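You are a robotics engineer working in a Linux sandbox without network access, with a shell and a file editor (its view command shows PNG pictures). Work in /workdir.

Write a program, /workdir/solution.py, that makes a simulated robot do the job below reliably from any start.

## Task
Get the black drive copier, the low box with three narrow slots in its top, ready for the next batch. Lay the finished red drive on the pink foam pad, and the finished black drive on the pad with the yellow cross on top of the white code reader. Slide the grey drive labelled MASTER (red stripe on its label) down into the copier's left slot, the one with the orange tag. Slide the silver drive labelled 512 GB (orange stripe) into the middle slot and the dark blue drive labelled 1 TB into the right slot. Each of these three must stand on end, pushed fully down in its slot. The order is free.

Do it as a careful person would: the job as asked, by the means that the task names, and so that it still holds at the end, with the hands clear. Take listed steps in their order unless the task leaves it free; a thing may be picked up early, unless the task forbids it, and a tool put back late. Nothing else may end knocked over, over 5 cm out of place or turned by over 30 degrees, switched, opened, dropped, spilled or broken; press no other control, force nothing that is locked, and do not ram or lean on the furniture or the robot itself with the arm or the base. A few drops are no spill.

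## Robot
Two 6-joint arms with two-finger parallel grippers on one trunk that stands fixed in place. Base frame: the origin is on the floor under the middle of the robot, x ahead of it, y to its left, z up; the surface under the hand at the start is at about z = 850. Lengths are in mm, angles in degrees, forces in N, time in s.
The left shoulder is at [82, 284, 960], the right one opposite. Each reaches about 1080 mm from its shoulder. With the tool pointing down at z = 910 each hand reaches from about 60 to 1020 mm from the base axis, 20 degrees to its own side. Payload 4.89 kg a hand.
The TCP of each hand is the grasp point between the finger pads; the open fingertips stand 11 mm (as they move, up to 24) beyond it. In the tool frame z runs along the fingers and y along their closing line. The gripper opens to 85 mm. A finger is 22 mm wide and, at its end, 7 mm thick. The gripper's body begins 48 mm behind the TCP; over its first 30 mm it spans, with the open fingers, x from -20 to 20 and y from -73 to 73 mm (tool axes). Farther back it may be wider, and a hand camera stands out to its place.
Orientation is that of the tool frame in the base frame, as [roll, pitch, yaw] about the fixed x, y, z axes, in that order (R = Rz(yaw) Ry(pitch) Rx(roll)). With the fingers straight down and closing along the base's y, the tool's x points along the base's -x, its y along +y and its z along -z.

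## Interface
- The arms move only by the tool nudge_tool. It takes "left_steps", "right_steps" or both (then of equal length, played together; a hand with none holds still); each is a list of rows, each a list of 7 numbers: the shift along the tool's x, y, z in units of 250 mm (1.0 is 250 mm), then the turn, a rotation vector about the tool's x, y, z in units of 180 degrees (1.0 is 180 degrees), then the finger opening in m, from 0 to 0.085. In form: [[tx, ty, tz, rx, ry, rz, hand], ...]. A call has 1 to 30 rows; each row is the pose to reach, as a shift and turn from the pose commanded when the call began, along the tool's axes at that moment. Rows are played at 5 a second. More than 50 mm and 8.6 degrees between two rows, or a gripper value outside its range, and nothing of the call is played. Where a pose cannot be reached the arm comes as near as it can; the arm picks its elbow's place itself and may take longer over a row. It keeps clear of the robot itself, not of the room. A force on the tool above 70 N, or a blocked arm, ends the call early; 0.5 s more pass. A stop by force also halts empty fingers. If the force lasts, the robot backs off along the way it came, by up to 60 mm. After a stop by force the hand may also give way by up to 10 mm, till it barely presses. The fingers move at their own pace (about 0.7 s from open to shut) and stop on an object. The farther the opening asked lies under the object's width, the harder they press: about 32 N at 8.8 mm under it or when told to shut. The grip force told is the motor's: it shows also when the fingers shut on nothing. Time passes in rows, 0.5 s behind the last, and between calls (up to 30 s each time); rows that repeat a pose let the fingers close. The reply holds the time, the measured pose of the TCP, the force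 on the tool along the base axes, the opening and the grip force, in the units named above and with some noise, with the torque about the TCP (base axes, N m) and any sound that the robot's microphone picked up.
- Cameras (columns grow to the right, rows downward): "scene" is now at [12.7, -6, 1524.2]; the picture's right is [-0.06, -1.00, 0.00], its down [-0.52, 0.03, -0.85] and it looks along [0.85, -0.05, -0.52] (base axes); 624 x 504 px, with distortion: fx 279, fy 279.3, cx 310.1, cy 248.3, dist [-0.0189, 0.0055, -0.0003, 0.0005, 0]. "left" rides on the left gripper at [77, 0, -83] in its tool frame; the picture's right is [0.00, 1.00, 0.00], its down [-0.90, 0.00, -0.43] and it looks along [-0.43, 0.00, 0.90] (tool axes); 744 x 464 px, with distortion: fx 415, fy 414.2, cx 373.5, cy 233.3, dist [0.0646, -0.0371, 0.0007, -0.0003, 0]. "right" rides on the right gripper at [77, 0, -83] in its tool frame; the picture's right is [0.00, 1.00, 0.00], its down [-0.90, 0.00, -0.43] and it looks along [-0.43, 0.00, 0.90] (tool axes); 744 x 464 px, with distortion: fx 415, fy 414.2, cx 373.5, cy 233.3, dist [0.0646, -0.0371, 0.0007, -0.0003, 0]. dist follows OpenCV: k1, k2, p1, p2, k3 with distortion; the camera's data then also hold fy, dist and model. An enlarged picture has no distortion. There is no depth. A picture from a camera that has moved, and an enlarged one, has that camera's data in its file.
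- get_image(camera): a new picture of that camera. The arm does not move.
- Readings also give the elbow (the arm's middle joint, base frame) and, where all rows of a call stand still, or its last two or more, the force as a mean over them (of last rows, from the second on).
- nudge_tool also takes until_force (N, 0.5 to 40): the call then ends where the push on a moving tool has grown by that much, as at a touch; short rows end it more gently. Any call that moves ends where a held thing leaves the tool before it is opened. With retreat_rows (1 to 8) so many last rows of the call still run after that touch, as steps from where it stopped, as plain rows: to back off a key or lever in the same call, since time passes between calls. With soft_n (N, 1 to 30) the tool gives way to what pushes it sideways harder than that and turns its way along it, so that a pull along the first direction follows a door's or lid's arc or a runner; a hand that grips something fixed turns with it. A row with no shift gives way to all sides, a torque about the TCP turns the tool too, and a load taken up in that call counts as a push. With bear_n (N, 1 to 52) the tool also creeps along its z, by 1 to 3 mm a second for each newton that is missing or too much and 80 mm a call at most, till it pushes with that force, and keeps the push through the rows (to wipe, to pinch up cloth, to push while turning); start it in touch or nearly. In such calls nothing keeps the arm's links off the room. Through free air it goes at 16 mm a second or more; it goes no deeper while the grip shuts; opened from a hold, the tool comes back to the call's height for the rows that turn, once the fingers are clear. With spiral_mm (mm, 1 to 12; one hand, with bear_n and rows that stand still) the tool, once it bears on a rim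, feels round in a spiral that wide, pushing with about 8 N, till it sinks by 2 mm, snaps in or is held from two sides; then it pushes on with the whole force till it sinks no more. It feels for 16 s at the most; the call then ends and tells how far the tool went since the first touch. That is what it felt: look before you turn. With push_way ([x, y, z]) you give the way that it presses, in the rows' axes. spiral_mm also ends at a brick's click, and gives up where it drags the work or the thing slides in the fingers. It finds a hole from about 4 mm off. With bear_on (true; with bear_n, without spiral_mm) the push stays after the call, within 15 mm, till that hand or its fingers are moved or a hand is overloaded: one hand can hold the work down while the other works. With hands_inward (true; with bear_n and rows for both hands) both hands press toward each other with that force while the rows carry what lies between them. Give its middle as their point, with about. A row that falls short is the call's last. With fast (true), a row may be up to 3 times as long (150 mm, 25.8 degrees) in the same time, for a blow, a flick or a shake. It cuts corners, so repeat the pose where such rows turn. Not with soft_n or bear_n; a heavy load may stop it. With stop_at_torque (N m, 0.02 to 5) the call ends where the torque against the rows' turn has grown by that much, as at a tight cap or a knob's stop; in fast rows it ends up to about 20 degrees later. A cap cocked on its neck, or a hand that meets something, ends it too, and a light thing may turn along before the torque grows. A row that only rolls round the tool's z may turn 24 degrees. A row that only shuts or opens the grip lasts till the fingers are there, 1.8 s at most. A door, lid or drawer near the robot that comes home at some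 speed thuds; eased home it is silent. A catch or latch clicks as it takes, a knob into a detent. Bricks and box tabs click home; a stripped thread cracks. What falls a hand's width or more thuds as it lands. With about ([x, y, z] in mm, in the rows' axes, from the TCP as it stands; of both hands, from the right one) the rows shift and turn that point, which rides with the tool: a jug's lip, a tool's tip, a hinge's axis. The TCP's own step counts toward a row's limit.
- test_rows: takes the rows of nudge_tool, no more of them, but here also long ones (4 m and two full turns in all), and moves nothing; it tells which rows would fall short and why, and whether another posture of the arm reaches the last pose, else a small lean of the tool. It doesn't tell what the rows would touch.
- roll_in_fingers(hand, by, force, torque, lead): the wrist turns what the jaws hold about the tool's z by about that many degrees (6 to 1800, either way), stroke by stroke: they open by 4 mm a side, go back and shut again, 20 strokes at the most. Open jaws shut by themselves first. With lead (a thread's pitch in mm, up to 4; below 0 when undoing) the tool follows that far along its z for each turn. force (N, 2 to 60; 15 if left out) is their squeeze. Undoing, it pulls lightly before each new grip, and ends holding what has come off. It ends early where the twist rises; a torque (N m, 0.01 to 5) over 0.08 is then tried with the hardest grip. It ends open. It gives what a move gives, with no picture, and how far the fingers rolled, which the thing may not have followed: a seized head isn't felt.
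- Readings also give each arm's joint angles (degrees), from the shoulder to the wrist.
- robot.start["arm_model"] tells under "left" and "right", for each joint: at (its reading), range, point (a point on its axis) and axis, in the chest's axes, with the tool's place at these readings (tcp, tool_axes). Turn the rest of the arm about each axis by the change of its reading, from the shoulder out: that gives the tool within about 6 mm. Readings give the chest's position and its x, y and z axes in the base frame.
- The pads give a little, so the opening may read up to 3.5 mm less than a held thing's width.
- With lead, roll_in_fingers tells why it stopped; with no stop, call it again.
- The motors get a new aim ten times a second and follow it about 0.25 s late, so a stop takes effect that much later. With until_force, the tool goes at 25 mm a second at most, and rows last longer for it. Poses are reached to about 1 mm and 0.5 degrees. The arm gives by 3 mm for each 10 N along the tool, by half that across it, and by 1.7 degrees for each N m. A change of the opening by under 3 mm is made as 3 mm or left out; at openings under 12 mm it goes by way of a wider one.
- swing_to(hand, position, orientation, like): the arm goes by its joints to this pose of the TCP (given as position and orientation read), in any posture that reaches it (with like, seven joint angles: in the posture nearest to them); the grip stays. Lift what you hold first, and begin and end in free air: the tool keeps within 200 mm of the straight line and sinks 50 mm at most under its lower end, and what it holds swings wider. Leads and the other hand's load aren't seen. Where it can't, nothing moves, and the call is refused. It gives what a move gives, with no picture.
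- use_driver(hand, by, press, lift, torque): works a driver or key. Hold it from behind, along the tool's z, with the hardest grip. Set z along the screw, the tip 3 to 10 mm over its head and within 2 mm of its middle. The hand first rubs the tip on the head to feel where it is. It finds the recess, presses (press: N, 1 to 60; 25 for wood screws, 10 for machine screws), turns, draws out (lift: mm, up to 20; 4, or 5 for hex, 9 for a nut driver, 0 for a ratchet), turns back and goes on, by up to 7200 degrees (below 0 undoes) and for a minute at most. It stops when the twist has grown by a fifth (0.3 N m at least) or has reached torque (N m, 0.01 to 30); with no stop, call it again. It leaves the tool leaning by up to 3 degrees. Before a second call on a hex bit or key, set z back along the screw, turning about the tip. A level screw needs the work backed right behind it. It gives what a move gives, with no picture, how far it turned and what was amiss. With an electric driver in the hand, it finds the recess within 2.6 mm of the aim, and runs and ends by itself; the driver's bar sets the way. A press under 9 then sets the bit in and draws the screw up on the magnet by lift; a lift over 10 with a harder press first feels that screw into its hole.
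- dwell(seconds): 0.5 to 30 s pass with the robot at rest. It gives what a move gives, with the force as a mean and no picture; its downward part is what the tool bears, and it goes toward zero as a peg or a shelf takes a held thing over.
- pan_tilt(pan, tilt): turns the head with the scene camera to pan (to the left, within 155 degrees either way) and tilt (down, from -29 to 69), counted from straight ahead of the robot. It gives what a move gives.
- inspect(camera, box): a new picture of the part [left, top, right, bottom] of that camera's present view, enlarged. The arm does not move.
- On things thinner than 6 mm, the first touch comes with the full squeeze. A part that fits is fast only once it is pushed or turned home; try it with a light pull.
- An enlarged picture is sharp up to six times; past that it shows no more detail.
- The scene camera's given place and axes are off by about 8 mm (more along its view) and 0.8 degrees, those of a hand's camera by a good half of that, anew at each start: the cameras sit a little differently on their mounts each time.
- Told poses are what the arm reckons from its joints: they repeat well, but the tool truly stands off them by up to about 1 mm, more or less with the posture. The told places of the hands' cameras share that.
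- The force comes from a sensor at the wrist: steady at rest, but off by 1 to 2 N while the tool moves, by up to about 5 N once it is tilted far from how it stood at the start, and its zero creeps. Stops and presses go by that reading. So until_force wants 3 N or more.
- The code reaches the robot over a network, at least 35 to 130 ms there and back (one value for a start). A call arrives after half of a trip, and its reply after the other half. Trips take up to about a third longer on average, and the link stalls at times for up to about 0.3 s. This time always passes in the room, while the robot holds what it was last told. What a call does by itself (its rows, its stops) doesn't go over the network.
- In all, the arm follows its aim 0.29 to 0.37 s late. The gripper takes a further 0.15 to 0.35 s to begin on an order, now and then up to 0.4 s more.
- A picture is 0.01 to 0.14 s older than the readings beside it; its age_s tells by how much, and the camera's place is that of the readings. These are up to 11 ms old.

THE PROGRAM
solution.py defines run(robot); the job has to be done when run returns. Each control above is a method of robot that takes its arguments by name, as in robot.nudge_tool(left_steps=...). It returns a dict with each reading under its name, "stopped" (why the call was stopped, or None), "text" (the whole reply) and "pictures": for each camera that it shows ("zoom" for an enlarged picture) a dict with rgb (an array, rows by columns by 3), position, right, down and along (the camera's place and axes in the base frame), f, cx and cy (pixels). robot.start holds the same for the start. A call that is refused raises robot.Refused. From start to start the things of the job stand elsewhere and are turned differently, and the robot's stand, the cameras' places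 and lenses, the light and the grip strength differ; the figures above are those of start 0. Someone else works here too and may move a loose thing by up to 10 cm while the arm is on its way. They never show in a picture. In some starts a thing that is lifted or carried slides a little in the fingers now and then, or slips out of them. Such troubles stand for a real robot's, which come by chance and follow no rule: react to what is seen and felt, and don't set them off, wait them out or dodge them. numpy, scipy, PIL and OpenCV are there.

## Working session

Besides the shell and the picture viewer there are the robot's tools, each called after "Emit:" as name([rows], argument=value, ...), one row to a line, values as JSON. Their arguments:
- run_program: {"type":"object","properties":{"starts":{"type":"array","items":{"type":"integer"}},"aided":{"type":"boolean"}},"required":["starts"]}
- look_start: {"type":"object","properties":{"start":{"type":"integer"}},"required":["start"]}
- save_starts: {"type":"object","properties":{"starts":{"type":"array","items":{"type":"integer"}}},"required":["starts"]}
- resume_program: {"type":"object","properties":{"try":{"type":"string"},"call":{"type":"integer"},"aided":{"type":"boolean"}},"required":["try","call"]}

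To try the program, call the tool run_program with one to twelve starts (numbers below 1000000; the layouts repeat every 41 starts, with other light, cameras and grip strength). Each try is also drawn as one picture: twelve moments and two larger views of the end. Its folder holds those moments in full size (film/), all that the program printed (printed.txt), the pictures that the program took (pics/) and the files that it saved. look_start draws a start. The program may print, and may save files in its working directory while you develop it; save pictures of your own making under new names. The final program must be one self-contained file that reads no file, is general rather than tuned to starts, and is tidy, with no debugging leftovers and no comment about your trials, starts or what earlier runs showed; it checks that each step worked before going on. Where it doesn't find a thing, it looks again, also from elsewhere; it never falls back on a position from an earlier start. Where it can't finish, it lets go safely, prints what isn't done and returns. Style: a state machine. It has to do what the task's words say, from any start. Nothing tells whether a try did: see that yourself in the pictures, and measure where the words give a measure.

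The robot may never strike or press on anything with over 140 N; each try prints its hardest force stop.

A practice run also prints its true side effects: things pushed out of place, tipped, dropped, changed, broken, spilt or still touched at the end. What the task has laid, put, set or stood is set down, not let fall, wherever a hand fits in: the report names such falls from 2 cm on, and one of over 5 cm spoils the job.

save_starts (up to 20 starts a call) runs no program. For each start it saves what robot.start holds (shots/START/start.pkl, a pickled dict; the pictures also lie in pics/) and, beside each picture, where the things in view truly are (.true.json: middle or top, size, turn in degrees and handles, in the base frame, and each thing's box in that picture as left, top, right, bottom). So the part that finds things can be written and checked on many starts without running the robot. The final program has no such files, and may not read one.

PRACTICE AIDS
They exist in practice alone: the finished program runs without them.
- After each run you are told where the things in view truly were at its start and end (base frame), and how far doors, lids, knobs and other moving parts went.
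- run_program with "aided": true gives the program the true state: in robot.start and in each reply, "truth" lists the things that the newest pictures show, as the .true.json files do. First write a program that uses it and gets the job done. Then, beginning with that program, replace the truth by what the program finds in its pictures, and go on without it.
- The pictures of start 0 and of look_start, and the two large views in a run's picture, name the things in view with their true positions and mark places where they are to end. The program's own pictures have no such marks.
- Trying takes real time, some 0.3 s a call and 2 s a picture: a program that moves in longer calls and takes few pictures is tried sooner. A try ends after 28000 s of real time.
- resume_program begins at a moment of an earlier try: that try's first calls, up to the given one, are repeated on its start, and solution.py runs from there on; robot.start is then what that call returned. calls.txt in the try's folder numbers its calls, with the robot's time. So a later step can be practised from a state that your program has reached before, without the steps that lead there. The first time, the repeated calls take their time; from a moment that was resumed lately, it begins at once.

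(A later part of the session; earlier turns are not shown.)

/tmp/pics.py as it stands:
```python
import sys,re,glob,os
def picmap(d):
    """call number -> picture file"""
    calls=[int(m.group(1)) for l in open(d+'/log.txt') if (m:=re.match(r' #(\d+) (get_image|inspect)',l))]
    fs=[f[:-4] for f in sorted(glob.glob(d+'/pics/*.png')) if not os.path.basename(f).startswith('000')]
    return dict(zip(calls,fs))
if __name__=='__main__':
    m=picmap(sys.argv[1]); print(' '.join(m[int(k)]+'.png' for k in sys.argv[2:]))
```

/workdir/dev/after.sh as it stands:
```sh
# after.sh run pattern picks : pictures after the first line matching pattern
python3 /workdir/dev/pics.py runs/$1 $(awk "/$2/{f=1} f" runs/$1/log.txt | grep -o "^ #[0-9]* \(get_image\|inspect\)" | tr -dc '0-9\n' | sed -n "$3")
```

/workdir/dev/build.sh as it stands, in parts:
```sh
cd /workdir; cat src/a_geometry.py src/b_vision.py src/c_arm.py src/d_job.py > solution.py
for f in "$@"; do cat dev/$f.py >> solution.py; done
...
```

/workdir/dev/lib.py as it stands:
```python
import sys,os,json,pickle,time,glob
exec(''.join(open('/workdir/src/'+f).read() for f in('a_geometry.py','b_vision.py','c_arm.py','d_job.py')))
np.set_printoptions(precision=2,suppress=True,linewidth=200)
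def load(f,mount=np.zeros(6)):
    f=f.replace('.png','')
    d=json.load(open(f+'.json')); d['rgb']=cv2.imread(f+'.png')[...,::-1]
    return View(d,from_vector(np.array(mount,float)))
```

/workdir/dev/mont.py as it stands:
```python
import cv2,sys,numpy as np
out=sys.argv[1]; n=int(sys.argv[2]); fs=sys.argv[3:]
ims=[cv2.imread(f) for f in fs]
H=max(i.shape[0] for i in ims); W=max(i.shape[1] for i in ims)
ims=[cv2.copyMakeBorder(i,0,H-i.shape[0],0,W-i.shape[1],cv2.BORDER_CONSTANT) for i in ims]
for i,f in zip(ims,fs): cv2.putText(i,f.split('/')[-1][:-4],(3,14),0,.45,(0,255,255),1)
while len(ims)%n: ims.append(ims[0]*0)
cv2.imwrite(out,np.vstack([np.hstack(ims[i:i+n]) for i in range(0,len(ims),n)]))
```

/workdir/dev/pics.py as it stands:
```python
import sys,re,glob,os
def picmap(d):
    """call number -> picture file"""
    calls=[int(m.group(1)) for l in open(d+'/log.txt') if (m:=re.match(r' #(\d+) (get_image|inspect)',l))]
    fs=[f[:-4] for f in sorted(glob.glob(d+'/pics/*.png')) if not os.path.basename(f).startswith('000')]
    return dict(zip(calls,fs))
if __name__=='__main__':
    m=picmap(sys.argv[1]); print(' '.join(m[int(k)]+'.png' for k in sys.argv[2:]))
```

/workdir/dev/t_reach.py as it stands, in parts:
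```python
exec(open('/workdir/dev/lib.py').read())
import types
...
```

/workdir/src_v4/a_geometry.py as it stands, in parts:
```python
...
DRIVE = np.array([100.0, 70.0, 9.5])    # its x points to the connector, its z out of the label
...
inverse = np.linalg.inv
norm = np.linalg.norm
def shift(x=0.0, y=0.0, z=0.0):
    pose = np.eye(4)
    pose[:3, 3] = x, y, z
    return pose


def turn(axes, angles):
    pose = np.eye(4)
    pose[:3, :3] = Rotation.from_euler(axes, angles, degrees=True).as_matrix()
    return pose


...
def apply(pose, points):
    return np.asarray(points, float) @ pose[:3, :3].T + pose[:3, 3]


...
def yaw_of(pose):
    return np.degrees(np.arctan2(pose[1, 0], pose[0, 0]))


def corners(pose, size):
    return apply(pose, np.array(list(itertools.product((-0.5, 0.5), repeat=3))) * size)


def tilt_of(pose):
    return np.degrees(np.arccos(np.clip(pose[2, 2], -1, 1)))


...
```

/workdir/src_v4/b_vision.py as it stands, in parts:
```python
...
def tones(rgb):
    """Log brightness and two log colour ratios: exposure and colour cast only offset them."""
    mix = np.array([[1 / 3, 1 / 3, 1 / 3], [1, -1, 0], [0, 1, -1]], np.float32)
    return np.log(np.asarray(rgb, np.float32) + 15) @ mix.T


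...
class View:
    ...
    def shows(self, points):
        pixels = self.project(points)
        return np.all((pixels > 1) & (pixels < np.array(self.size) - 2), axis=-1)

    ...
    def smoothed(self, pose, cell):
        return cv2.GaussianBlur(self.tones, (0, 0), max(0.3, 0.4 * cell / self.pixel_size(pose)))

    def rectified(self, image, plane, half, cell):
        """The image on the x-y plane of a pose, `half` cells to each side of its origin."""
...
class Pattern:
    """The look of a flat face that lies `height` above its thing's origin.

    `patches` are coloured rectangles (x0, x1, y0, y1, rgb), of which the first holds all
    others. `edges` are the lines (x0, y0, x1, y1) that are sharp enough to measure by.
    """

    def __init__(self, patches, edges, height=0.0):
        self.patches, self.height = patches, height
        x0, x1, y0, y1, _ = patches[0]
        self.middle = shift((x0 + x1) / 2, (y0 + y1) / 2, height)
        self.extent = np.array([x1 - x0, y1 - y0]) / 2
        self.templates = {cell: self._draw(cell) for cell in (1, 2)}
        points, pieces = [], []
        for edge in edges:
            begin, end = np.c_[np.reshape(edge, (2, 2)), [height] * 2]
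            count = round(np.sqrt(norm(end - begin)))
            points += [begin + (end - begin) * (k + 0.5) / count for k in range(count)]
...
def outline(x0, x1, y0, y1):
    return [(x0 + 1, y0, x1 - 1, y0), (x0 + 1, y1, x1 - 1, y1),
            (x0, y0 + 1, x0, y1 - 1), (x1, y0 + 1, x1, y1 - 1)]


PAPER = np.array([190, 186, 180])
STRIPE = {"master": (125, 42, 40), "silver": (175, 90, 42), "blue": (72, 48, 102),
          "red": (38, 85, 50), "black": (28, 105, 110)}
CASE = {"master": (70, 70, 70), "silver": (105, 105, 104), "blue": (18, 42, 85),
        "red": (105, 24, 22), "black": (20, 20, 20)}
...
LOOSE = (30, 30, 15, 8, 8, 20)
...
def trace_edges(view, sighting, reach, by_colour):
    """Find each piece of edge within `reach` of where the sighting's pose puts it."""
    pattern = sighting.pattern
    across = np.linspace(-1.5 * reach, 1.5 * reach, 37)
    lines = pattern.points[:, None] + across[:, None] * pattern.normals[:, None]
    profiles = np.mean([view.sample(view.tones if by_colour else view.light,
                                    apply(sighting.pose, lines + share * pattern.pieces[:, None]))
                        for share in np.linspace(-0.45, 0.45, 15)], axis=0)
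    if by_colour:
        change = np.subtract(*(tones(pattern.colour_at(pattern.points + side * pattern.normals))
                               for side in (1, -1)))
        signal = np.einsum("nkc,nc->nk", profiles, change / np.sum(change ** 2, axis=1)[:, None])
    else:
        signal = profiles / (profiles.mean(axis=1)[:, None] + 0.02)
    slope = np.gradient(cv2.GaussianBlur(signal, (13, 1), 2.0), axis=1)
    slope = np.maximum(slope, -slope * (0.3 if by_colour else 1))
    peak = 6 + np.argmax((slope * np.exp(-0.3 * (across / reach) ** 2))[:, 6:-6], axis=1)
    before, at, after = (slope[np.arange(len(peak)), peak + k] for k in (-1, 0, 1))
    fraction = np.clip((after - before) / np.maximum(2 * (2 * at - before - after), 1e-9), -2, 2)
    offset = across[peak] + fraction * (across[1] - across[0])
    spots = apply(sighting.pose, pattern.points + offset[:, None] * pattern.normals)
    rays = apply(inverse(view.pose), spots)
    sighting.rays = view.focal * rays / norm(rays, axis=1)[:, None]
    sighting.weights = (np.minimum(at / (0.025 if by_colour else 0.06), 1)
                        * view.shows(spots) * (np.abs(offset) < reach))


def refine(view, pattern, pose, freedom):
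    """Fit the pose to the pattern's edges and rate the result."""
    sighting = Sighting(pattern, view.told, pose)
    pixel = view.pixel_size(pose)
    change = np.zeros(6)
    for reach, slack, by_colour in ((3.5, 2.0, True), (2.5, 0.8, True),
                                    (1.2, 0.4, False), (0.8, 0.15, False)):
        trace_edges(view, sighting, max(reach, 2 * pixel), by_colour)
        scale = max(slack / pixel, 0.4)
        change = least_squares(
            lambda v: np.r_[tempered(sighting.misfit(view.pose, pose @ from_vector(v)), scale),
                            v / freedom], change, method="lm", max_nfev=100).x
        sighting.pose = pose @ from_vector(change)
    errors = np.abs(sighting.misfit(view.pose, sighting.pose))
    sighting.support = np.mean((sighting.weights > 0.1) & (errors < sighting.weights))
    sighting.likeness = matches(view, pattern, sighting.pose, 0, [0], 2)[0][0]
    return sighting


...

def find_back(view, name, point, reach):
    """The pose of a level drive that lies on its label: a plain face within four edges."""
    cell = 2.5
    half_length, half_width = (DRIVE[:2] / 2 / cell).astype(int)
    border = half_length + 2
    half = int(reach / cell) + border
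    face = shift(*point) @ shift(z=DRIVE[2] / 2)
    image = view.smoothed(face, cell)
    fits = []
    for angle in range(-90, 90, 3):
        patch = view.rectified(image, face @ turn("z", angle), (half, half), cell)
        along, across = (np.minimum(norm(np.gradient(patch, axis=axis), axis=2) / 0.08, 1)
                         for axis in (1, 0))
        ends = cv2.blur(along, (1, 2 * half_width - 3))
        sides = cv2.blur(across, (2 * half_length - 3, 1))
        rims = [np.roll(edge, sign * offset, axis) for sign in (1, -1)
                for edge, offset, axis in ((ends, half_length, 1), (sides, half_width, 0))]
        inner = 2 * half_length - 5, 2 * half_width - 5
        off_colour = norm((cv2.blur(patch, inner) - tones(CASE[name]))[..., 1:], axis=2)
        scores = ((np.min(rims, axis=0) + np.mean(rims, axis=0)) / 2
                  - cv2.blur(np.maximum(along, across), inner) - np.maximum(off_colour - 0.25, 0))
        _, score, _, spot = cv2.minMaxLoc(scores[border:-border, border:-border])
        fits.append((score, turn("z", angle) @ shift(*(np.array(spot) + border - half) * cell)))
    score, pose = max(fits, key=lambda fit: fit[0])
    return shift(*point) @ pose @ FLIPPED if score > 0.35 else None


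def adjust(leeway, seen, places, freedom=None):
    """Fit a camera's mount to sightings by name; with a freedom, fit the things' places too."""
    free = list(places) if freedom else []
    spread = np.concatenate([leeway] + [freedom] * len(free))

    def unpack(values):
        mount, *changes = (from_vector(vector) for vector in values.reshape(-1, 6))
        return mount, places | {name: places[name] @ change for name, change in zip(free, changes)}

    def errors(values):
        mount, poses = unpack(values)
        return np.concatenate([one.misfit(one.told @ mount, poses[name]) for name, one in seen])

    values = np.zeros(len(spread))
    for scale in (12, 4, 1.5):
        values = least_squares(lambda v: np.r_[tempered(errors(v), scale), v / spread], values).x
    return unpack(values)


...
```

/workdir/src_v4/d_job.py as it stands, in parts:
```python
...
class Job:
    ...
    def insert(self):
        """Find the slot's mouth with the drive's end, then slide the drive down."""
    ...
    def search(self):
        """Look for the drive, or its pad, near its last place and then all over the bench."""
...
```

```bash
cd /workdir && awk '/FAULT red/{f=1} f' runs/020_start1036/log.txt | grep -v "label .* None" | head -30 | cut -c1-200; echo; awk '/FAULT red/{f=1} f' runs/020_start1039/log.txt | grep -v "label .* None" | head -40 | cut -c1-200; grep adjust runs/020_start103[69]/log.txt | cut -c1-120
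```

```text
FAULT red 10 of 22
 #28 t47.3 l n12 [726.6, 92.1, 995.2] [-179.8, -20.0, -129.7] F[1.3, 1.1, 0.5] g76.0/0.1  
 #29 t48.8 l n1 [726.6, 92.1, 995.3] [-179.8, -20.0, -129.7] F[1.3, 1.0, 0.5] g58.0/0.2  
LAY (red): the drive left the fingers
STATE: recover red t 48.8
 #30 t50.1 l n1 [726.6, 92.1, 995.3] [-179.8, -20.0, -129.7] F[1.3, 1.1, 0.3] g84.8/0.0  
 #31 t51.6 l n4 [735.6, 104.1, 1037.5] [-179.8, -19.9, -129.7] F[0.3, 1.4, -0.3] g84.8/0.0  
STATE: search red t 51.6
 #32 t55.4 l n15 [379.1, 460.3, 1201.1] [179.8, 0.0, -180.0] F[0.9, 0.5, -0.1] g84.8/0.0  
 #33 inspect {'camera': 'scene', 'box': [206, 177, 353, 296]}
    back None
    back [529.7 132.1 934.8] yaw 21.0 tilt 180.0 err [-71.3 -15.9  73.8] tyaw -158.0 ttilt 173
    back [546.1 135.2 916.8] yaw 21.0 tilt 180.0 err [-54.9 -12.8  55.8] tyaw -158.0 ttilt 173
 #34 inspect {'camera': 'scene', 'box': [171, 206, 336, 339]}
    back None
    back [529.2 133.6 934.8] yaw 21.0 tilt 180.0 err [-71.8 -14.4  73.8] tyaw -158.0 ttilt 173
    back [546.9 135.5 916.8] yaw 21.0 tilt 180.0 err [-54.1 -12.5  55.8] tyaw -158.0 ttilt 173
 #35 inspect {'camera': 'scene', 'box': [275, 211, 444, 348]}
    back None
    back None
    back None
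 #36 inspect {'camera': 'scene', 'box': [73, 192, 257, 340]}
    back None
    back None
    back None
 #37 inspect {'camera': 'scene', 'box': [359, 206, 558, 367]}
    back None
    back None
    back None
 #38 inspect {'camera': 'scene', 'box': [211, 168, 338, 271]}

FAULT red 14 of 22
 #28 t47.4 l n16 [652.7, 222.0, 983.3] [179.9, 0.2, -154.5] F[0.3, 0.7, 0.1] g76.2/0.1  
 #29 t48.9 l n1 [652.6, 221.9, 983.3] [179.9, 0.2, -154.6] F[0.2, 0.4, 0.2] g58.1/0.0  
LAY (red): the drive left the fingers
STATE: recover red t 48.9
 #30 t50.2 l n1 [652.6, 221.9, 983.3] [179.9, 0.2, -154.6] F[0.1, 0.5, 0.7] g84.7/0.0  
 #31 t51.8 l n4 [652.3, 221.9, 1028.3] [179.9, 0.2, -154.6] F[-0.2, -0.1, 0.1] g84.7/0.0  
STATE: search red t 51.8
 #32 t54.9 l n12 [378.4, 461.3, 1198.6] [-179.9, 0.1, -179.7] F[0.1, 0.0, 0.5] g84.7/0.1  
 #33 inspect {'camera': 'scene', 'box': [97, 157, 307, 327]}
    back [553.8 169.7 854.8] yaw 3.0 tilt 180.0 err [ 6.8 -0.3 -9.2] tyaw 4.0 ttilt 180
    back [480.3 147.5 934.8] yaw 0.0 tilt 180.0 err [-66.7 -22.5  70.8] tyaw 4.0 ttilt 180
    back [498.8 154.2 916.8] yaw 3.0 tilt 180.0 err [-48.2 -15.8  52.8] tyaw 4.0 ttilt 180
 #34 inspect {'camera': 'scene', 'box': [41, 199, 292, 402]}
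    back [554.3 170.8 854.8] yaw 3.0 tilt 180.0 err [ 7.3  0.8 -9.2] tyaw 4.0 ttilt 180
    back [481.6 146.9 934.8] yaw 0.0 tilt 180.0 err [-65.4 -23.1  70.8] tyaw 4.0 ttilt 180
    back [496.1 153.6 916.8] yaw 3.0 tilt 180.0 err [-50.9 -16.4  52.8] tyaw 4.0 ttilt 180
 #35 inspect {'camera': 'scene', 'box': [198, 197, 430, 384]}
    back [554.7 169.6 854.8] yaw 3.0 tilt 180.0 err [ 7.7 -0.4 -9.2] tyaw 4.0 ttilt 180
    back [482.3 149.  934.8] yaw 3.0 tilt 180.0 err [-64.7 -21.   70.8] tyaw 4.0 ttilt 180
    back [497.5 153.5 916.8] yaw 3.0 tilt 180.0 err [-49.5 -16.5  52.8] tyaw 4.0 ttilt 180
 #36 inspect {'camera': 'scene', 'box': [0, 183, 317, 439]}
    back None
    back None
    back None
 #37 inspect {'camera': 'scene', 'box': [333, 188, 566, 376]}
    back None
    back None
    back None
 #38 inspect {'camera': 'scene', 'box': [96, 143, 286, 297]}
    back None
    back None
    back [499.6 157.3 916.8] yaw -15.0 tilt 180.0 err [-47.4 -12.7  52.8] tyaw 4.0 ttilt 180
 #39 inspect {'camera': 'scene', 'box': [213, 143, 390, 286]}
    back None
    back None
    back None
 #40 inspect {'camera': 'scene', 'box': [0, 133, 231, 319]}
    back None
    back None
runs/020_start1036/log.txt:    adjust [-1.6, 1.12, 2.67, -0.22, 0.49, 0.47] secs 0.3 {'silver': 'err [ 0.3  0.7 -0.3] t'
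runs/020_start1036/log.txt:    adjust [-7.91, 1.17, -0.16, 0.73, 0.4, 0.31] secs 0.0 {'silver': 'err [ 0.3  0.7 -0.3] t'
runs/020_start1039/log.txt:    adjust [3.48, 1.49, -3.72, 0.0, 0.33, 0.03] secs 0.3 {'blue': 'err [-0.2  0.  -0.2] t', '
runs/020_start1039/log.txt:    adjust [-1.07, 10.71, 13.22, 0.09, 0.53, -0.55] secs 0.0 {'blue': 'err [-0.2  0.  -0.2] t
```

```bash
cd /workdir && python3 dev/mont.py view/m.png 2 $(python3 dev/pics.py runs/020_start1036 33) $(sh dev/after.sh 020_start1036 "FAULT red" '10p') $(python3 dev/pics.py runs/020_start1039 33) $(sh dev/after.sh 020_start1039 "FAULT red" '10p')
```

```text
(no output)
```

View /workdir/view/m.png

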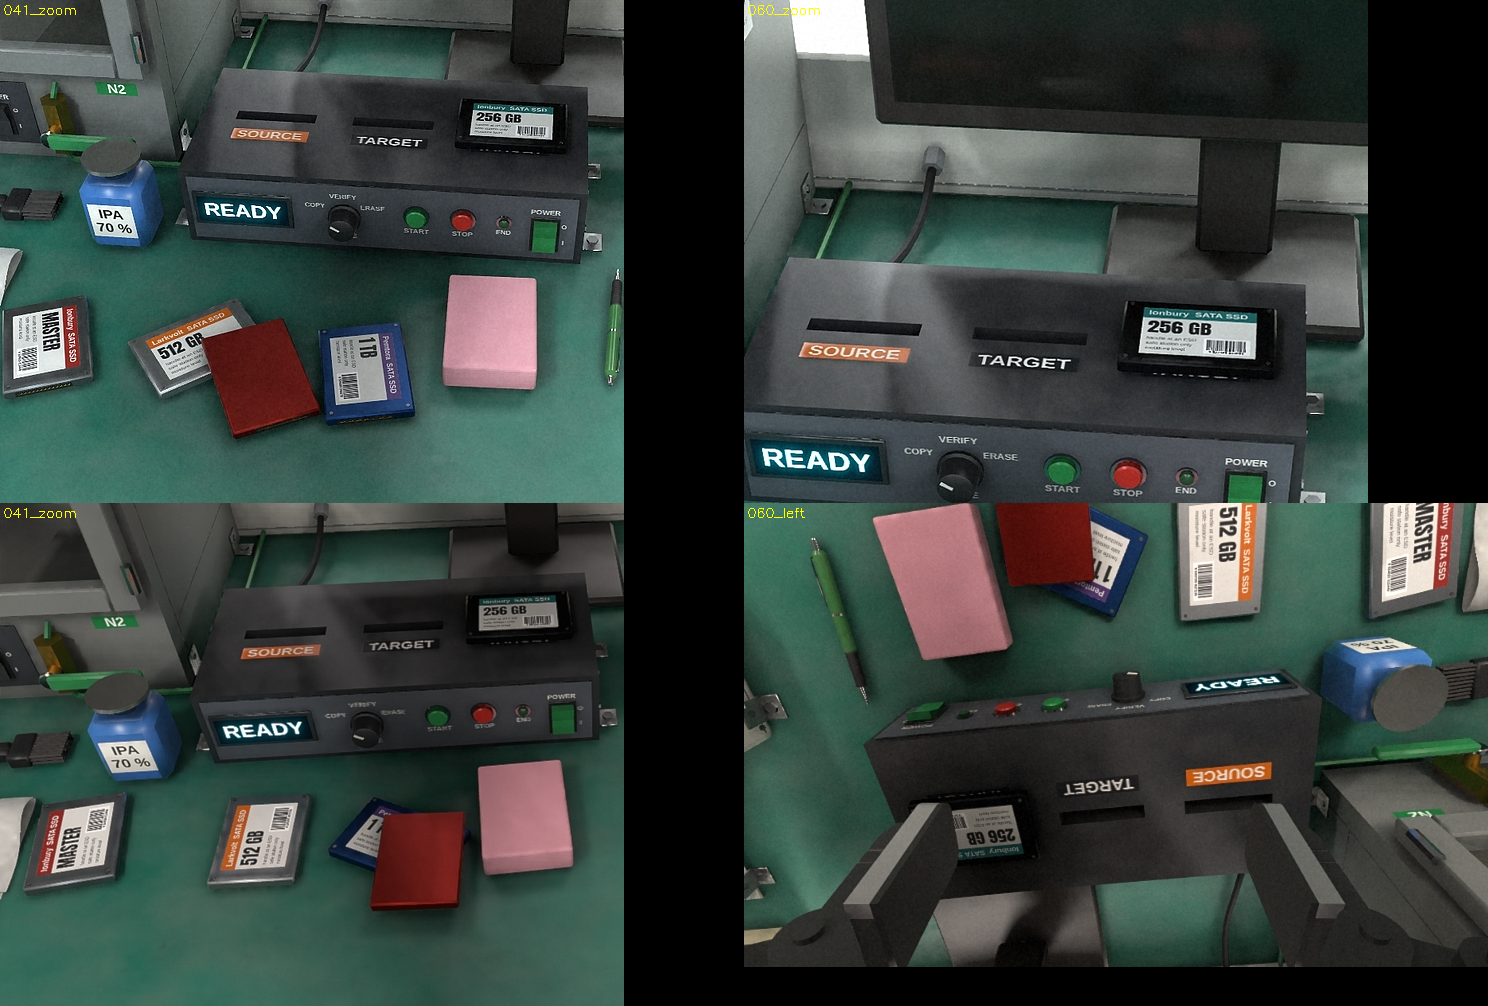

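```bash
cd /workdir && cat > dev/drops.py <<'E'
import sys,re,glob,collections
out=collections.defaultdict(list)
for d in sys.argv[1:]:
    try: L=open(d+'/log.txt').read().split('\n')
    except: continue
    for i,l in enumerate(L):
        m=re.match(r'(\w+) \((\w+)\): the drive left',l)
        if not m: continue
        inj=any(x.startswith('FAULT') for x in L[i-4:i])
        st=None; res=None
        for x in L[i:]:
            if x.startswith('STATE'): st=x.split()[1]
            k=re.search(r'^    (label %s|back) \[(.*?)\].*err \[(.*)\] tyaw \S+ ttilt (\d+)'%m[2],x)
            if k and st in('examine',):
                z=float(k[2].split()[2])-float(k[3].split()[2]); res=(int(k[4]),round(z)); break
        out['inj' if inj else 'nat'].append((res,m[1],m[2],d[5:]))
for k,v in out.items():
    print(k,len(v),sorted(collections.Counter(x[0] for x in v if x[0]).items()), [x for x in v if not x[0]])
    print(collections.Counter((x[1],x[2] in('red','black')) for x in v))
E
python3 dev/drops.py runs/01[4-9]* runs/020*
```

```text
nat 56 [((0, 855), 34), ((0, 864), 2), ((0, 872), 1), ((0, 873), 1), ((0, 935), 4), ((8, 863), 1), ((8, 870), 1), ((9, 870), 1), ((11, 862), 1), ((18, 873), 1), ((20, 875), 1), ((90, 900), 1), ((180, 855), 6), ((180, 872), 1)] []
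Counter({('LAY', False): 23, ('INSERT', False): 8, ('LAY', True): 8, ('GRASP', False): 8, ('RECOVER', False): 7, ('GRASP', True): 2})
inj 34 [((0, 855), 9), ((0, 872), 1), ((0, 917), 2), ((0, 935), 3), ((5, 860), 2), ((5, 940), 1), ((6, 861), 1), ((8, 861), 1), ((8, 863), 2), ((44, 878), 1), ((172, 863), 1), ((173, 861), 1), ((173, 862), 1), ((174, 860), 1), ((180, 855), 7)] []
Counter({('INSERT', False): 20, ('LAY', True): 14})
```

```bash
cd /workdir && cat > dev/mkback.py <<'E'
# test set: pictures with a face-down drive of known pose
import sys,re,glob,pickle,numpy as np
sys.path.insert(0,'dev'); from pics import picmap
S=[]
for d in sorted(glob.glob('runs/01[5-9]*')+glob.glob('runs/02*')):
    L=open(d+'/log.txt').read().split('\n'); pm=picmap(d)
    mo=[eval(re.search(r'adjust (\[.*?\])',l)[1]) for l in L if l.startswith('    adjust')]
    if len(mo)<2: continue
    got={}
    for l in L:
        if l.startswith('STATE'): _,st,name,_,t=l.split()
        if m:=re.match(r' #(\d+) (get_image|inspect)',l): call=int(m[1])
        k=re.search(r'^    back \[(.*?)\].*err \[(.*)\] tyaw (\S+) ttilt (\d+)',l)
        if k and int(k[4])>140 and 'right' not in pm[call]:
            p=np.array(k[1].split(),float)-np.array(k[2].split(),float)
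            got[call]=dict(pic=pm[call],name=name,pos=p.round(),yaw=float(k[3]),tilt=int(k[4]),mount=mo[0] if 'left' in pm[call] else mo[1],state=st)
    seen={}
    for g in got.values():
        key=(tuple(g['pos']),g['pic'][-4:]); own=seen.setdefault(key[0],g['name']); seen[key]=seen.get(key,0)+1
        if seen[key]<=3 and own==g['name']: S.append(g)
pickle.dump(S,open('dev/back.pkl','wb'))
import collections
print(len(S),collections.Counter((s['name'],s['tilt'],int(s['pos'][2]),s['pic'][-4:]) for s in S))
E
python3 dev/mkback.py
```

```text
97 Counter({('blue', 180, 855, 'left'): 13, ('silver', 180, 855, 'zoom'): 12, ('silver', 180, 855, 'left'): 9, ('blue', 180, 876, 'left'): 7, ('master', 180, 855, 'zoom'): 5, ('red', 180, 855, 'zoom'): 4, ('red', 180, 855, 'left'): 4, ('black', 180, 855, 'zoom'): 4, ('black', 180, 855, 'left'): 4, ('master', 180, 855, 'left'): 3, ('red', 180, 864, 'zoom'): 3, ('red', 180, 864, 'left'): 3, ('black', 174, 860, 'zoom'): 2, ('red', 173, 861, 'zoom'): 2, ('blue', 180, 855, 'zoom'): 2, ('black', 180, 873, 'left'): 2, ('silver', 180, 872, 'zoom'): 2, ('silver', 173, 861, 'zoom'): 2, ('silver', 180, 873, 'left'): 2, ('red', 173, 862, 'zoom'): 2, ('blue', 172, 863, 'zoom'): 2, ('blue', 168, 884, 'left'): 2, ('black', 174, 860, 'left'): 1, ('silver', 180, 872, 'left'): 1, ('silver', 180, 864, 'zoom'): 1, ('silver', 173, 861, 'left'): 1, ('red', 173, 862, 'left'): 1, ('blue', 172, 863, 'left'): 1})
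```

```bash
cd /workdir && python3 - <<'E'
p='src/b_vision.py'; s=open(p).read()
s=s.replace('''    others. `edges` are the lines (x0, y0, x1, y1) that are sharp enough to measure by.
    """

''','''    others. `edges` are the lines (x0, y0, x1, y1) that are sharp enough to measure by.
    Each of the `passes` of a fit has its reach, its slack, and whether it goes by colour.
    """
    passes = (3.5, 2.0, True), (2.5, 0.8, True), (1.2, 0.4, False), (0.8, 0.15, False)

''')
s=s.replace('''PAPER = np.array([190, 186, 180])
''','''class Silhouette(Pattern):
    """The edges that bound a lying drive in one view: of each side in sight, the lower one."""
    passes = (8, 4.0, True), (4, 1.5, True), (2, 0.5, True)

    def __init__(self, view, pose, colour):
        x, y, z = DRIVE / 2
        super().__init__([(-x, x, -y, y, colour)], outline(-x, x, -y, y), z)
        to_camera = apply(inverse(pose), view.pose[:3, 3]) - self.points
        outward = self.normals * np.sum(self.points * self.normals, axis=1)[:, None]
        self.points[np.sum(to_camera * outward, axis=1) > 0, 2] = -z


PAPER = np.array([190, 186, 180])
''')
s=s.replace('''                               for side in (1, -1)))
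        signal = np.einsum("nkc,nc->nk", profiles, change / np.sum(change ** 2, axis=1)[:, None])
''','''                               for side in (1, -1)))
        if isinstance(pattern, Silhouette):
            change = profiles[:, -6:].mean(axis=1) - profiles[:, :6].mean(axis=1)
        contrast = np.maximum(norm(change, axis=1), 0.2)
        signal = np.einsum("nkc,nc->nk", profiles, change / contrast[:, None] ** 2)
''')
s=s.replace('''    for reach, slack, by_colour in ((3.5, 2.0, True), (2.5, 0.8, True),
                                    (1.2, 0.4, False), (0.8, 0.15, False)):
''','''    for reach, slack, by_colour in pattern.passes:
''')
a=s.index('def find_back'); b=s.index('def adjust')
s=s[:a]+'''def plain_faces(view, name, face, reach):
    """Scores and poses of plain faces in a drive's size and colour, in a plane, best first."""
    cell = 2.5
    half_length, half_width = (DRIVE[:2] / 2 / cell).astype(int)
    border = half_length + 2
    half = int(reach / cell) + border
    image = view.smoothed(face, cell)
    fits = []
    for angle in range(-90, 90, 5):
        patch = view.rectified(image, face @ turn("z", angle), (half, half), cell)
        along, across = (np.minimum(norm(np.gradient(patch, axis=axis), axis=2) / 0.08, 1)
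                         for axis in (1, 0))
        ends = cv2.blur(cv2.dilate(along, np.ones((1, 3))), (1, 2 * half_width - 3))
        sides = cv2.blur(cv2.dilate(across, np.ones((3, 1))), (2 * half_length - 3, 1))
        rims = [np.roll(edge, sign * offset, axis) for sign in (1, -1)
                for edge, offset, axis in ((ends, half_length, 1), (sides, half_width, 0))]
        inner = 2 * half_length - 9, 2 * half_width - 9
        off_colour = norm((cv2.blur(patch, inner) - tones(CASE[name]))[..., 1:], axis=2)
        scores = ((np.min(rims, axis=0) + np.mean(rims, axis=0)) / 2
                  - cv2.blur(np.maximum(along, across), inner) - np.maximum(off_colour - 0.25, 0))
        _, score, _, spot = cv2.minMaxLoc(scores[border:-border, border:-border])
        offset = (np.array(spot) + border - half) * cell
        fits.append((score, face @ turn("z", angle) @ shift(*offset)))
    return sorted(fits, key=lambda fit: -fit[0])


def find_back(view, name, guess, reach):
    """The sighting of a drive that lies on its label, with the z axis of its pose upward."""
    score, pose = plain_faces(view, name, guess @ shift(z=DRIVE[2] / 2), reach)[0]
    pose = pose @ shift(z=-DRIVE[2] / 2)
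    seen = refine(view, Silhouette(view, pose, CASE[name]), pose, LOOSE)
    seen.likeness = plain_faces(view, name, seen.pose @ shift(z=DRIVE[2] / 2), 3)[0][0]
    seen.first = score
    return seen


'''+s[b:]
open(p,'w').write(s)
E
cat > dev/t_back.py <<'E'
exec(open('/workdir/dev/lib.py').read())
S=pickle.load(open('dev/back.pkl','rb')); rng=np.random.default_rng(0)
for s in S:
    if s['pos'][2]>868: continue
    v=load(s['pic'],s['mount'])
    if not v.shows(corners(shift(*s['pos'])@turn('z',s['yaw']),DRIVE)).all(): continue
    t=time.time(); o=find_back(v,s['name'],shift(*(s['pos'][:2]+rng.uniform(-60,60,2)),854.75),130); t=time.time()-t
    print(s['pic'][5:].replace('/pics/',' ').replace('start',''),s['name'],int(s['pos'][2]),s['tilt'],'| %.2f %.2f %.2f'%(o.first,o.likeness,o.support),(o.pose[:3,3]-s['pos']).round(1),'%.1f %.1f'%((yaw_of(o.pose)-s['yaw']+90)%180-90,tilt_of(o.pose)))
print(t)
E
python3 dev/t_back.py
```

```text
016_0 109_zoom silver 855 180 | 0.86 0.85 0.97 [ 18.1   5.3 -24.4] -0.1 1.7
016_0 110_zoom silver 855 180 | 0.85 0.85 0.94 [ 20.1   6.  -27.5] -0.1 1.9
016_0 113_left silver 855 180 | 0.76 0.76 0.92 [-0.3 -1.3 -4.1] 0.0 3.5
018_312 198_zoom master 855 180 | 0.80 0.79 1.00 [10.7  2.  -9. ] 0.9 4.1
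018_312 199_zoom master 855 180 | 0.80 0.79 1.00 [ 9.5  1.8 -7.9] 1.0 4.3
018_312 202_left master 855 180 | 0.73 0.73 0.83 [ 0.2 -1.  -4.7] -0.1 0.2
018_312 212_zoom master 855 180 | 0.80 0.80 0.97 [12.   2.2 -9.8] -0.1 3.9
018_312 216_left master 855 180 | 0.74 0.73 0.89 [ 0.5 -0.6 -4.8] -0.8 0.2
020_1029 044_zoom red 855 180 | 0.69 0.69 1.00 [ 10.8   6.  -16.9] -0.4 1.6
020_1029 045_zoom red 855 180 | 0.80 0.80 0.94 [ 11.9   5.8 -18.5] 0.2 1.1
020_1029 048_left red 855 180 | 0.71 0.70 1.00 [-0.2  0.7 -3.3] -0.1 0.4
020_1029 063_left red 855 180 | 0.75 0.75 1.00 [ 2.2  0.9 -3.3] 0.2 1.2
020_1029 065_left red 855 180 | 0.72 0.72 1.00 [-0.2  0.5 -3. ] 0.2 0.3
020_1033 091_zoom black 860 174 | 0.68 0.68 1.00 [ 12.2   0.4 -17.9] -0.0 6.6
020_1033 092_zoom black 860 174 | 0.79 0.79 1.00 [ 10.9   0.3 -16.5] -0.1 6.5
020_1033 095_left black 860 174 | 0.76 0.76 1.00 [-0.8  1.9 -3.3] -0.7 5.1
020_1033 114_zoom black 855 180 | 0.71 0.69 1.00 [  7.1   0.6 -13.3] 0.4 0.7
020_1033 115_zoom black 855 180 | 0.81 0.80 1.00 [  7.    0.2 -13.5] 0.4 0.5
020_1033 118_left black 855 180 | 0.80 0.80 1.00 [ 0.1  1.2 -3. ] 0.1 0.3
020_1036 041_zoom red 861 173 | 0.65 0.66 1.00 [ 11.4   3.  -10.2] -0.4 2.8
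020_1036 042_zoom red 861 173 | 0.59 0.59 0.94 [ 12.    2.9 -10.8] -0.4 2.9
020_1036 180_zoom blue 855 180 | 0.42 0.41 0.94 [ 12.9   2.  -12.7] -0.2 0.8
020_1036 181_zoom blue 855 180 | 0.46 0.45 0.92 [ 14.8   1.9 -14.7] -0.0 0.7
020_1036 183_left blue 855 180 | 0.80 0.80 1.00 [ 1.3  1.2 -3.6] -0.3 1.6
020_1038 086_zoom black 855 180 | 0.67 0.67 1.00 [ 12.8  -3.  -12.6] -0.2 0.7
020_1038 087_zoom black 855 180 | 0.72 0.72 1.00 [ 13.1  -3.5 -13.6] -0.1 0.5
020_1038 090_left black 855 180 | 0.52 0.53 0.97 [ 3.7  0.3 -2.8] -0.4 0.5
020_1038 098_left black 855 180 | 0.66 0.66 1.00 [-27.7   3.2  -3. ] -0.3 0.9
020_1038 105_left black 855 180 | 0.67 0.69 1.00 [-56.9   4.6  -3.4] -0.5 0.9
020_1038 213_zoom silver 855 180 | 0.75 0.71 1.00 [12.4  2.1 -9.2] 0.8 3.8
020_1038 214_zoom silver 855 180 | 0.74 0.69 0.97 [ 14.5   2.7 -11.8] 0.9 3.8
020_1038 217_left silver 855 180 | 0.80 0.80 0.83 [ 1.1  0.1 -3.3] 0.1 1.0
020_1038 228_zoom silver 855 180 | 0.72 0.64 1.00 [11.7  2.  -8.8] 0.4 3.9
020_1038 229_zoom silver 855 180 | 0.73 0.66 0.94 [ 15.4   2.9 -12.9] 0.3 3.6
020_1038 232_left silver 855 180 | 0.78 0.77 0.89 [ 0. -0. -4.] -0.6 1.4
020_1038 466_zoom master 855 180 | 0.75 0.67 0.97 [ 1.2 -0.1  2.2] -0.4 7.4
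020_1038 467_zoom master 855 180 | 0.75 0.70 0.89 [ 6.5  3.  -3.6] 1.5 7.0
020_1038 469_left master 855 180 | 0.74 0.73 0.86 [ 3.   1.4 -4. ] -0.6 4.7
020_1039 041_zoom red 864 180 | 0.77 0.77 0.97 [ 13.7   3.9 -15.7] -0.8 0.8
020_1039 042_zoom red 864 180 | 0.77 0.77 1.00 [ 14.4   4.1 -16.3] -0.8 0.9
020_1039 044_zoom red 864 180 | 0.78 0.78 1.00 [ 14.4   4.2 -16.6] -0.9 0.9
020_1039 092_left red 864 180 | 0.64 0.64 1.00 [ 3.6 -3.5 -8.6] -0.6 2.0
020_1039 095_left red 864 180 | 0.53 0.52 0.97 [ 1.7 -4.2 -6.4] -0.6 2.7
020_1039 100_left red 864 180 | 0.69 0.70 0.97 [ 2.7  2.8 -5.3] -0.9 2.7
020_1039 329_zoom silver 864 180 | 0.82 0.82 1.00 [ 13.6 120.4 -10.9] -45.5 6.6
020_1039 330_zoom silver 861 173 | 0.81 0.82 1.00 [ 7.1  3.7 -8.5] 0.8 6.2
020_1039 331_zoom silver 861 173 | 0.83 0.83 0.53 [ 2.7  1.7 -2.4] -0.2 5.4
020_1039 378_zoom silver 855 180 | 0.91 0.91 1.00 [ 14.    7.  -20.9] 0.0 2.3
020_1039 379_zoom silver 855 180 | 0.92 0.92 0.89 [ 13.6   6.8 -20.7] 0.2 2.7
020_1039 381_left silver 855 180 | 0.82 0.82 0.92 [ 0.3 -0.1 -3.9] -0.4 2.3
020_1039 393_zoom silver 855 180 | 0.92 0.92 1.00 [  5.7   3.3 -11.6] -0.3 0.3
020_1039 394_zoom silver 855 180 | 0.92 0.92 0.97 [ 4.8  2.1 -7. ] 0.2 4.5
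020_1039 396_left silver 855 180 | 0.81 0.81 0.86 [ 0.2 -0.4 -3.7] -0.5 2.7
020_1046 049_zoom red 862 173 | 0.56 0.55 0.92 [ 15.9   1.4 -18.4] -0.3 5.3
020_1046 050_zoom red 862 173 | 0.70 0.68 0.89 [ 15.6   1.1 -17.7] -0.5 4.6
020_1046 054_left red 862 173 | 0.75 0.75 0.94 [-0.  -0.8 -3.1] 0.1 5.9
020_1046 074_zoom red 855 180 | 0.68 0.68 0.92 [ 10.2   0.9 -13.4] 0.1 3.3
020_1046 075_zoom red 855 180 | 0.79 0.79 0.89 [  9.8   0.6 -12.6] 0.1 3.5
020_1046 078_left red 855 180 | 0.72 0.72 1.00 [ 0.1 -0.4 -3.8] -0.1 0.3
020_1046 297_zoom blue 863 172 | 0.69 0.71 0.97 [ 16.6  -4.9 -16.6] 0.2 7.0
020_1046 298_zoom blue 863 172 | 0.75 0.76 1.00 [ 16.1  -5.1 -16.5] 0.3 7.0
020_1046 300_left blue 863 172 | 0.69 0.70 0.89 [ 3.9 -0.1 -6.1] -0.2 7.9
020_1046 328_left blue 855 180 | 0.74 0.75 1.00 [-2.2  0.1 -3.7] 0.2 1.3
020_1046 330_left blue 855 180 | 0.82 0.82 1.00 [-0.3 -0.7 -3.1] -0.0 0.6
020_1046 343_left blue 855 180 | 0.72 0.74 1.00 [-1.9  0.7 -3.6] 0.1 1.3
020_1046 345_left blue 855 180 | 0.81 0.81 1.00 [-0.1 -0.1 -3.7] -0.1 0.5
020_1046 358_left blue 855 180 | 0.74 0.74 1.00 [-1.5  0.7 -3.8] 0.4 1.3
020_1046 360_left blue 855 180 | 0.82 0.82 1.00 [ 0.4  0.1 -3.2] 0.3 0.5
020_1046 402_left blue 855 180 | 0.73 0.74 1.00 [-2.4  0.7 -3.7] 0.3 1.4
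020_1046 416_left blue 855 180 | 0.74 0.74 1.00 [-1.8  0.6 -3.8] -0.3 1.4
020_1046 418_left blue 855 180 | 0.82 0.82 1.00 [ 0.5  0.  -3.2] -0.4 0.6
020_1046 446_left blue 855 180 | 0.73 0.73 1.00 [-1.6  0.8 -3.7] -0.2 1.4
020_1046 448_left blue 855 180 | 0.82 0.82 1.00 [ 0.2  0.3 -3.1] -0.4 0.5
020_1046 475_left blue 855 180 | 0.73 0.75 1.00 [-2.5  0.2 -3.5] 0.5 1.4
020_1051 195_zoom silver 855 180 | 0.64 0.59 0.94 [ 6.  -1.7 -5.3] 0.5 4.5
020_1051 196_zoom silver 855 180 | 0.63 0.60 0.83 [ 2.7 -1.7 -2.2] 0.7 4.9
020_1051 199_left silver 855 180 | 0.68 0.67 0.81 [ 0.8 -0.8 -2.8] 0.5 2.1
020_1051 205_left silver 855 180 | 0.69 0.69 0.86 [ 0.8 -1.4 -2.8] 0.4 2.0
020_1051 219_left silver 855 180 | 0.78 0.78 0.86 [-3.2  0.6 -3.6] -0.1 0.2
020_1051 222_left silver 855 180 | 0.88 0.88 0.89 [-1.5 -0.  -2.2] -0.1 1.0
0.1535966396331787
```

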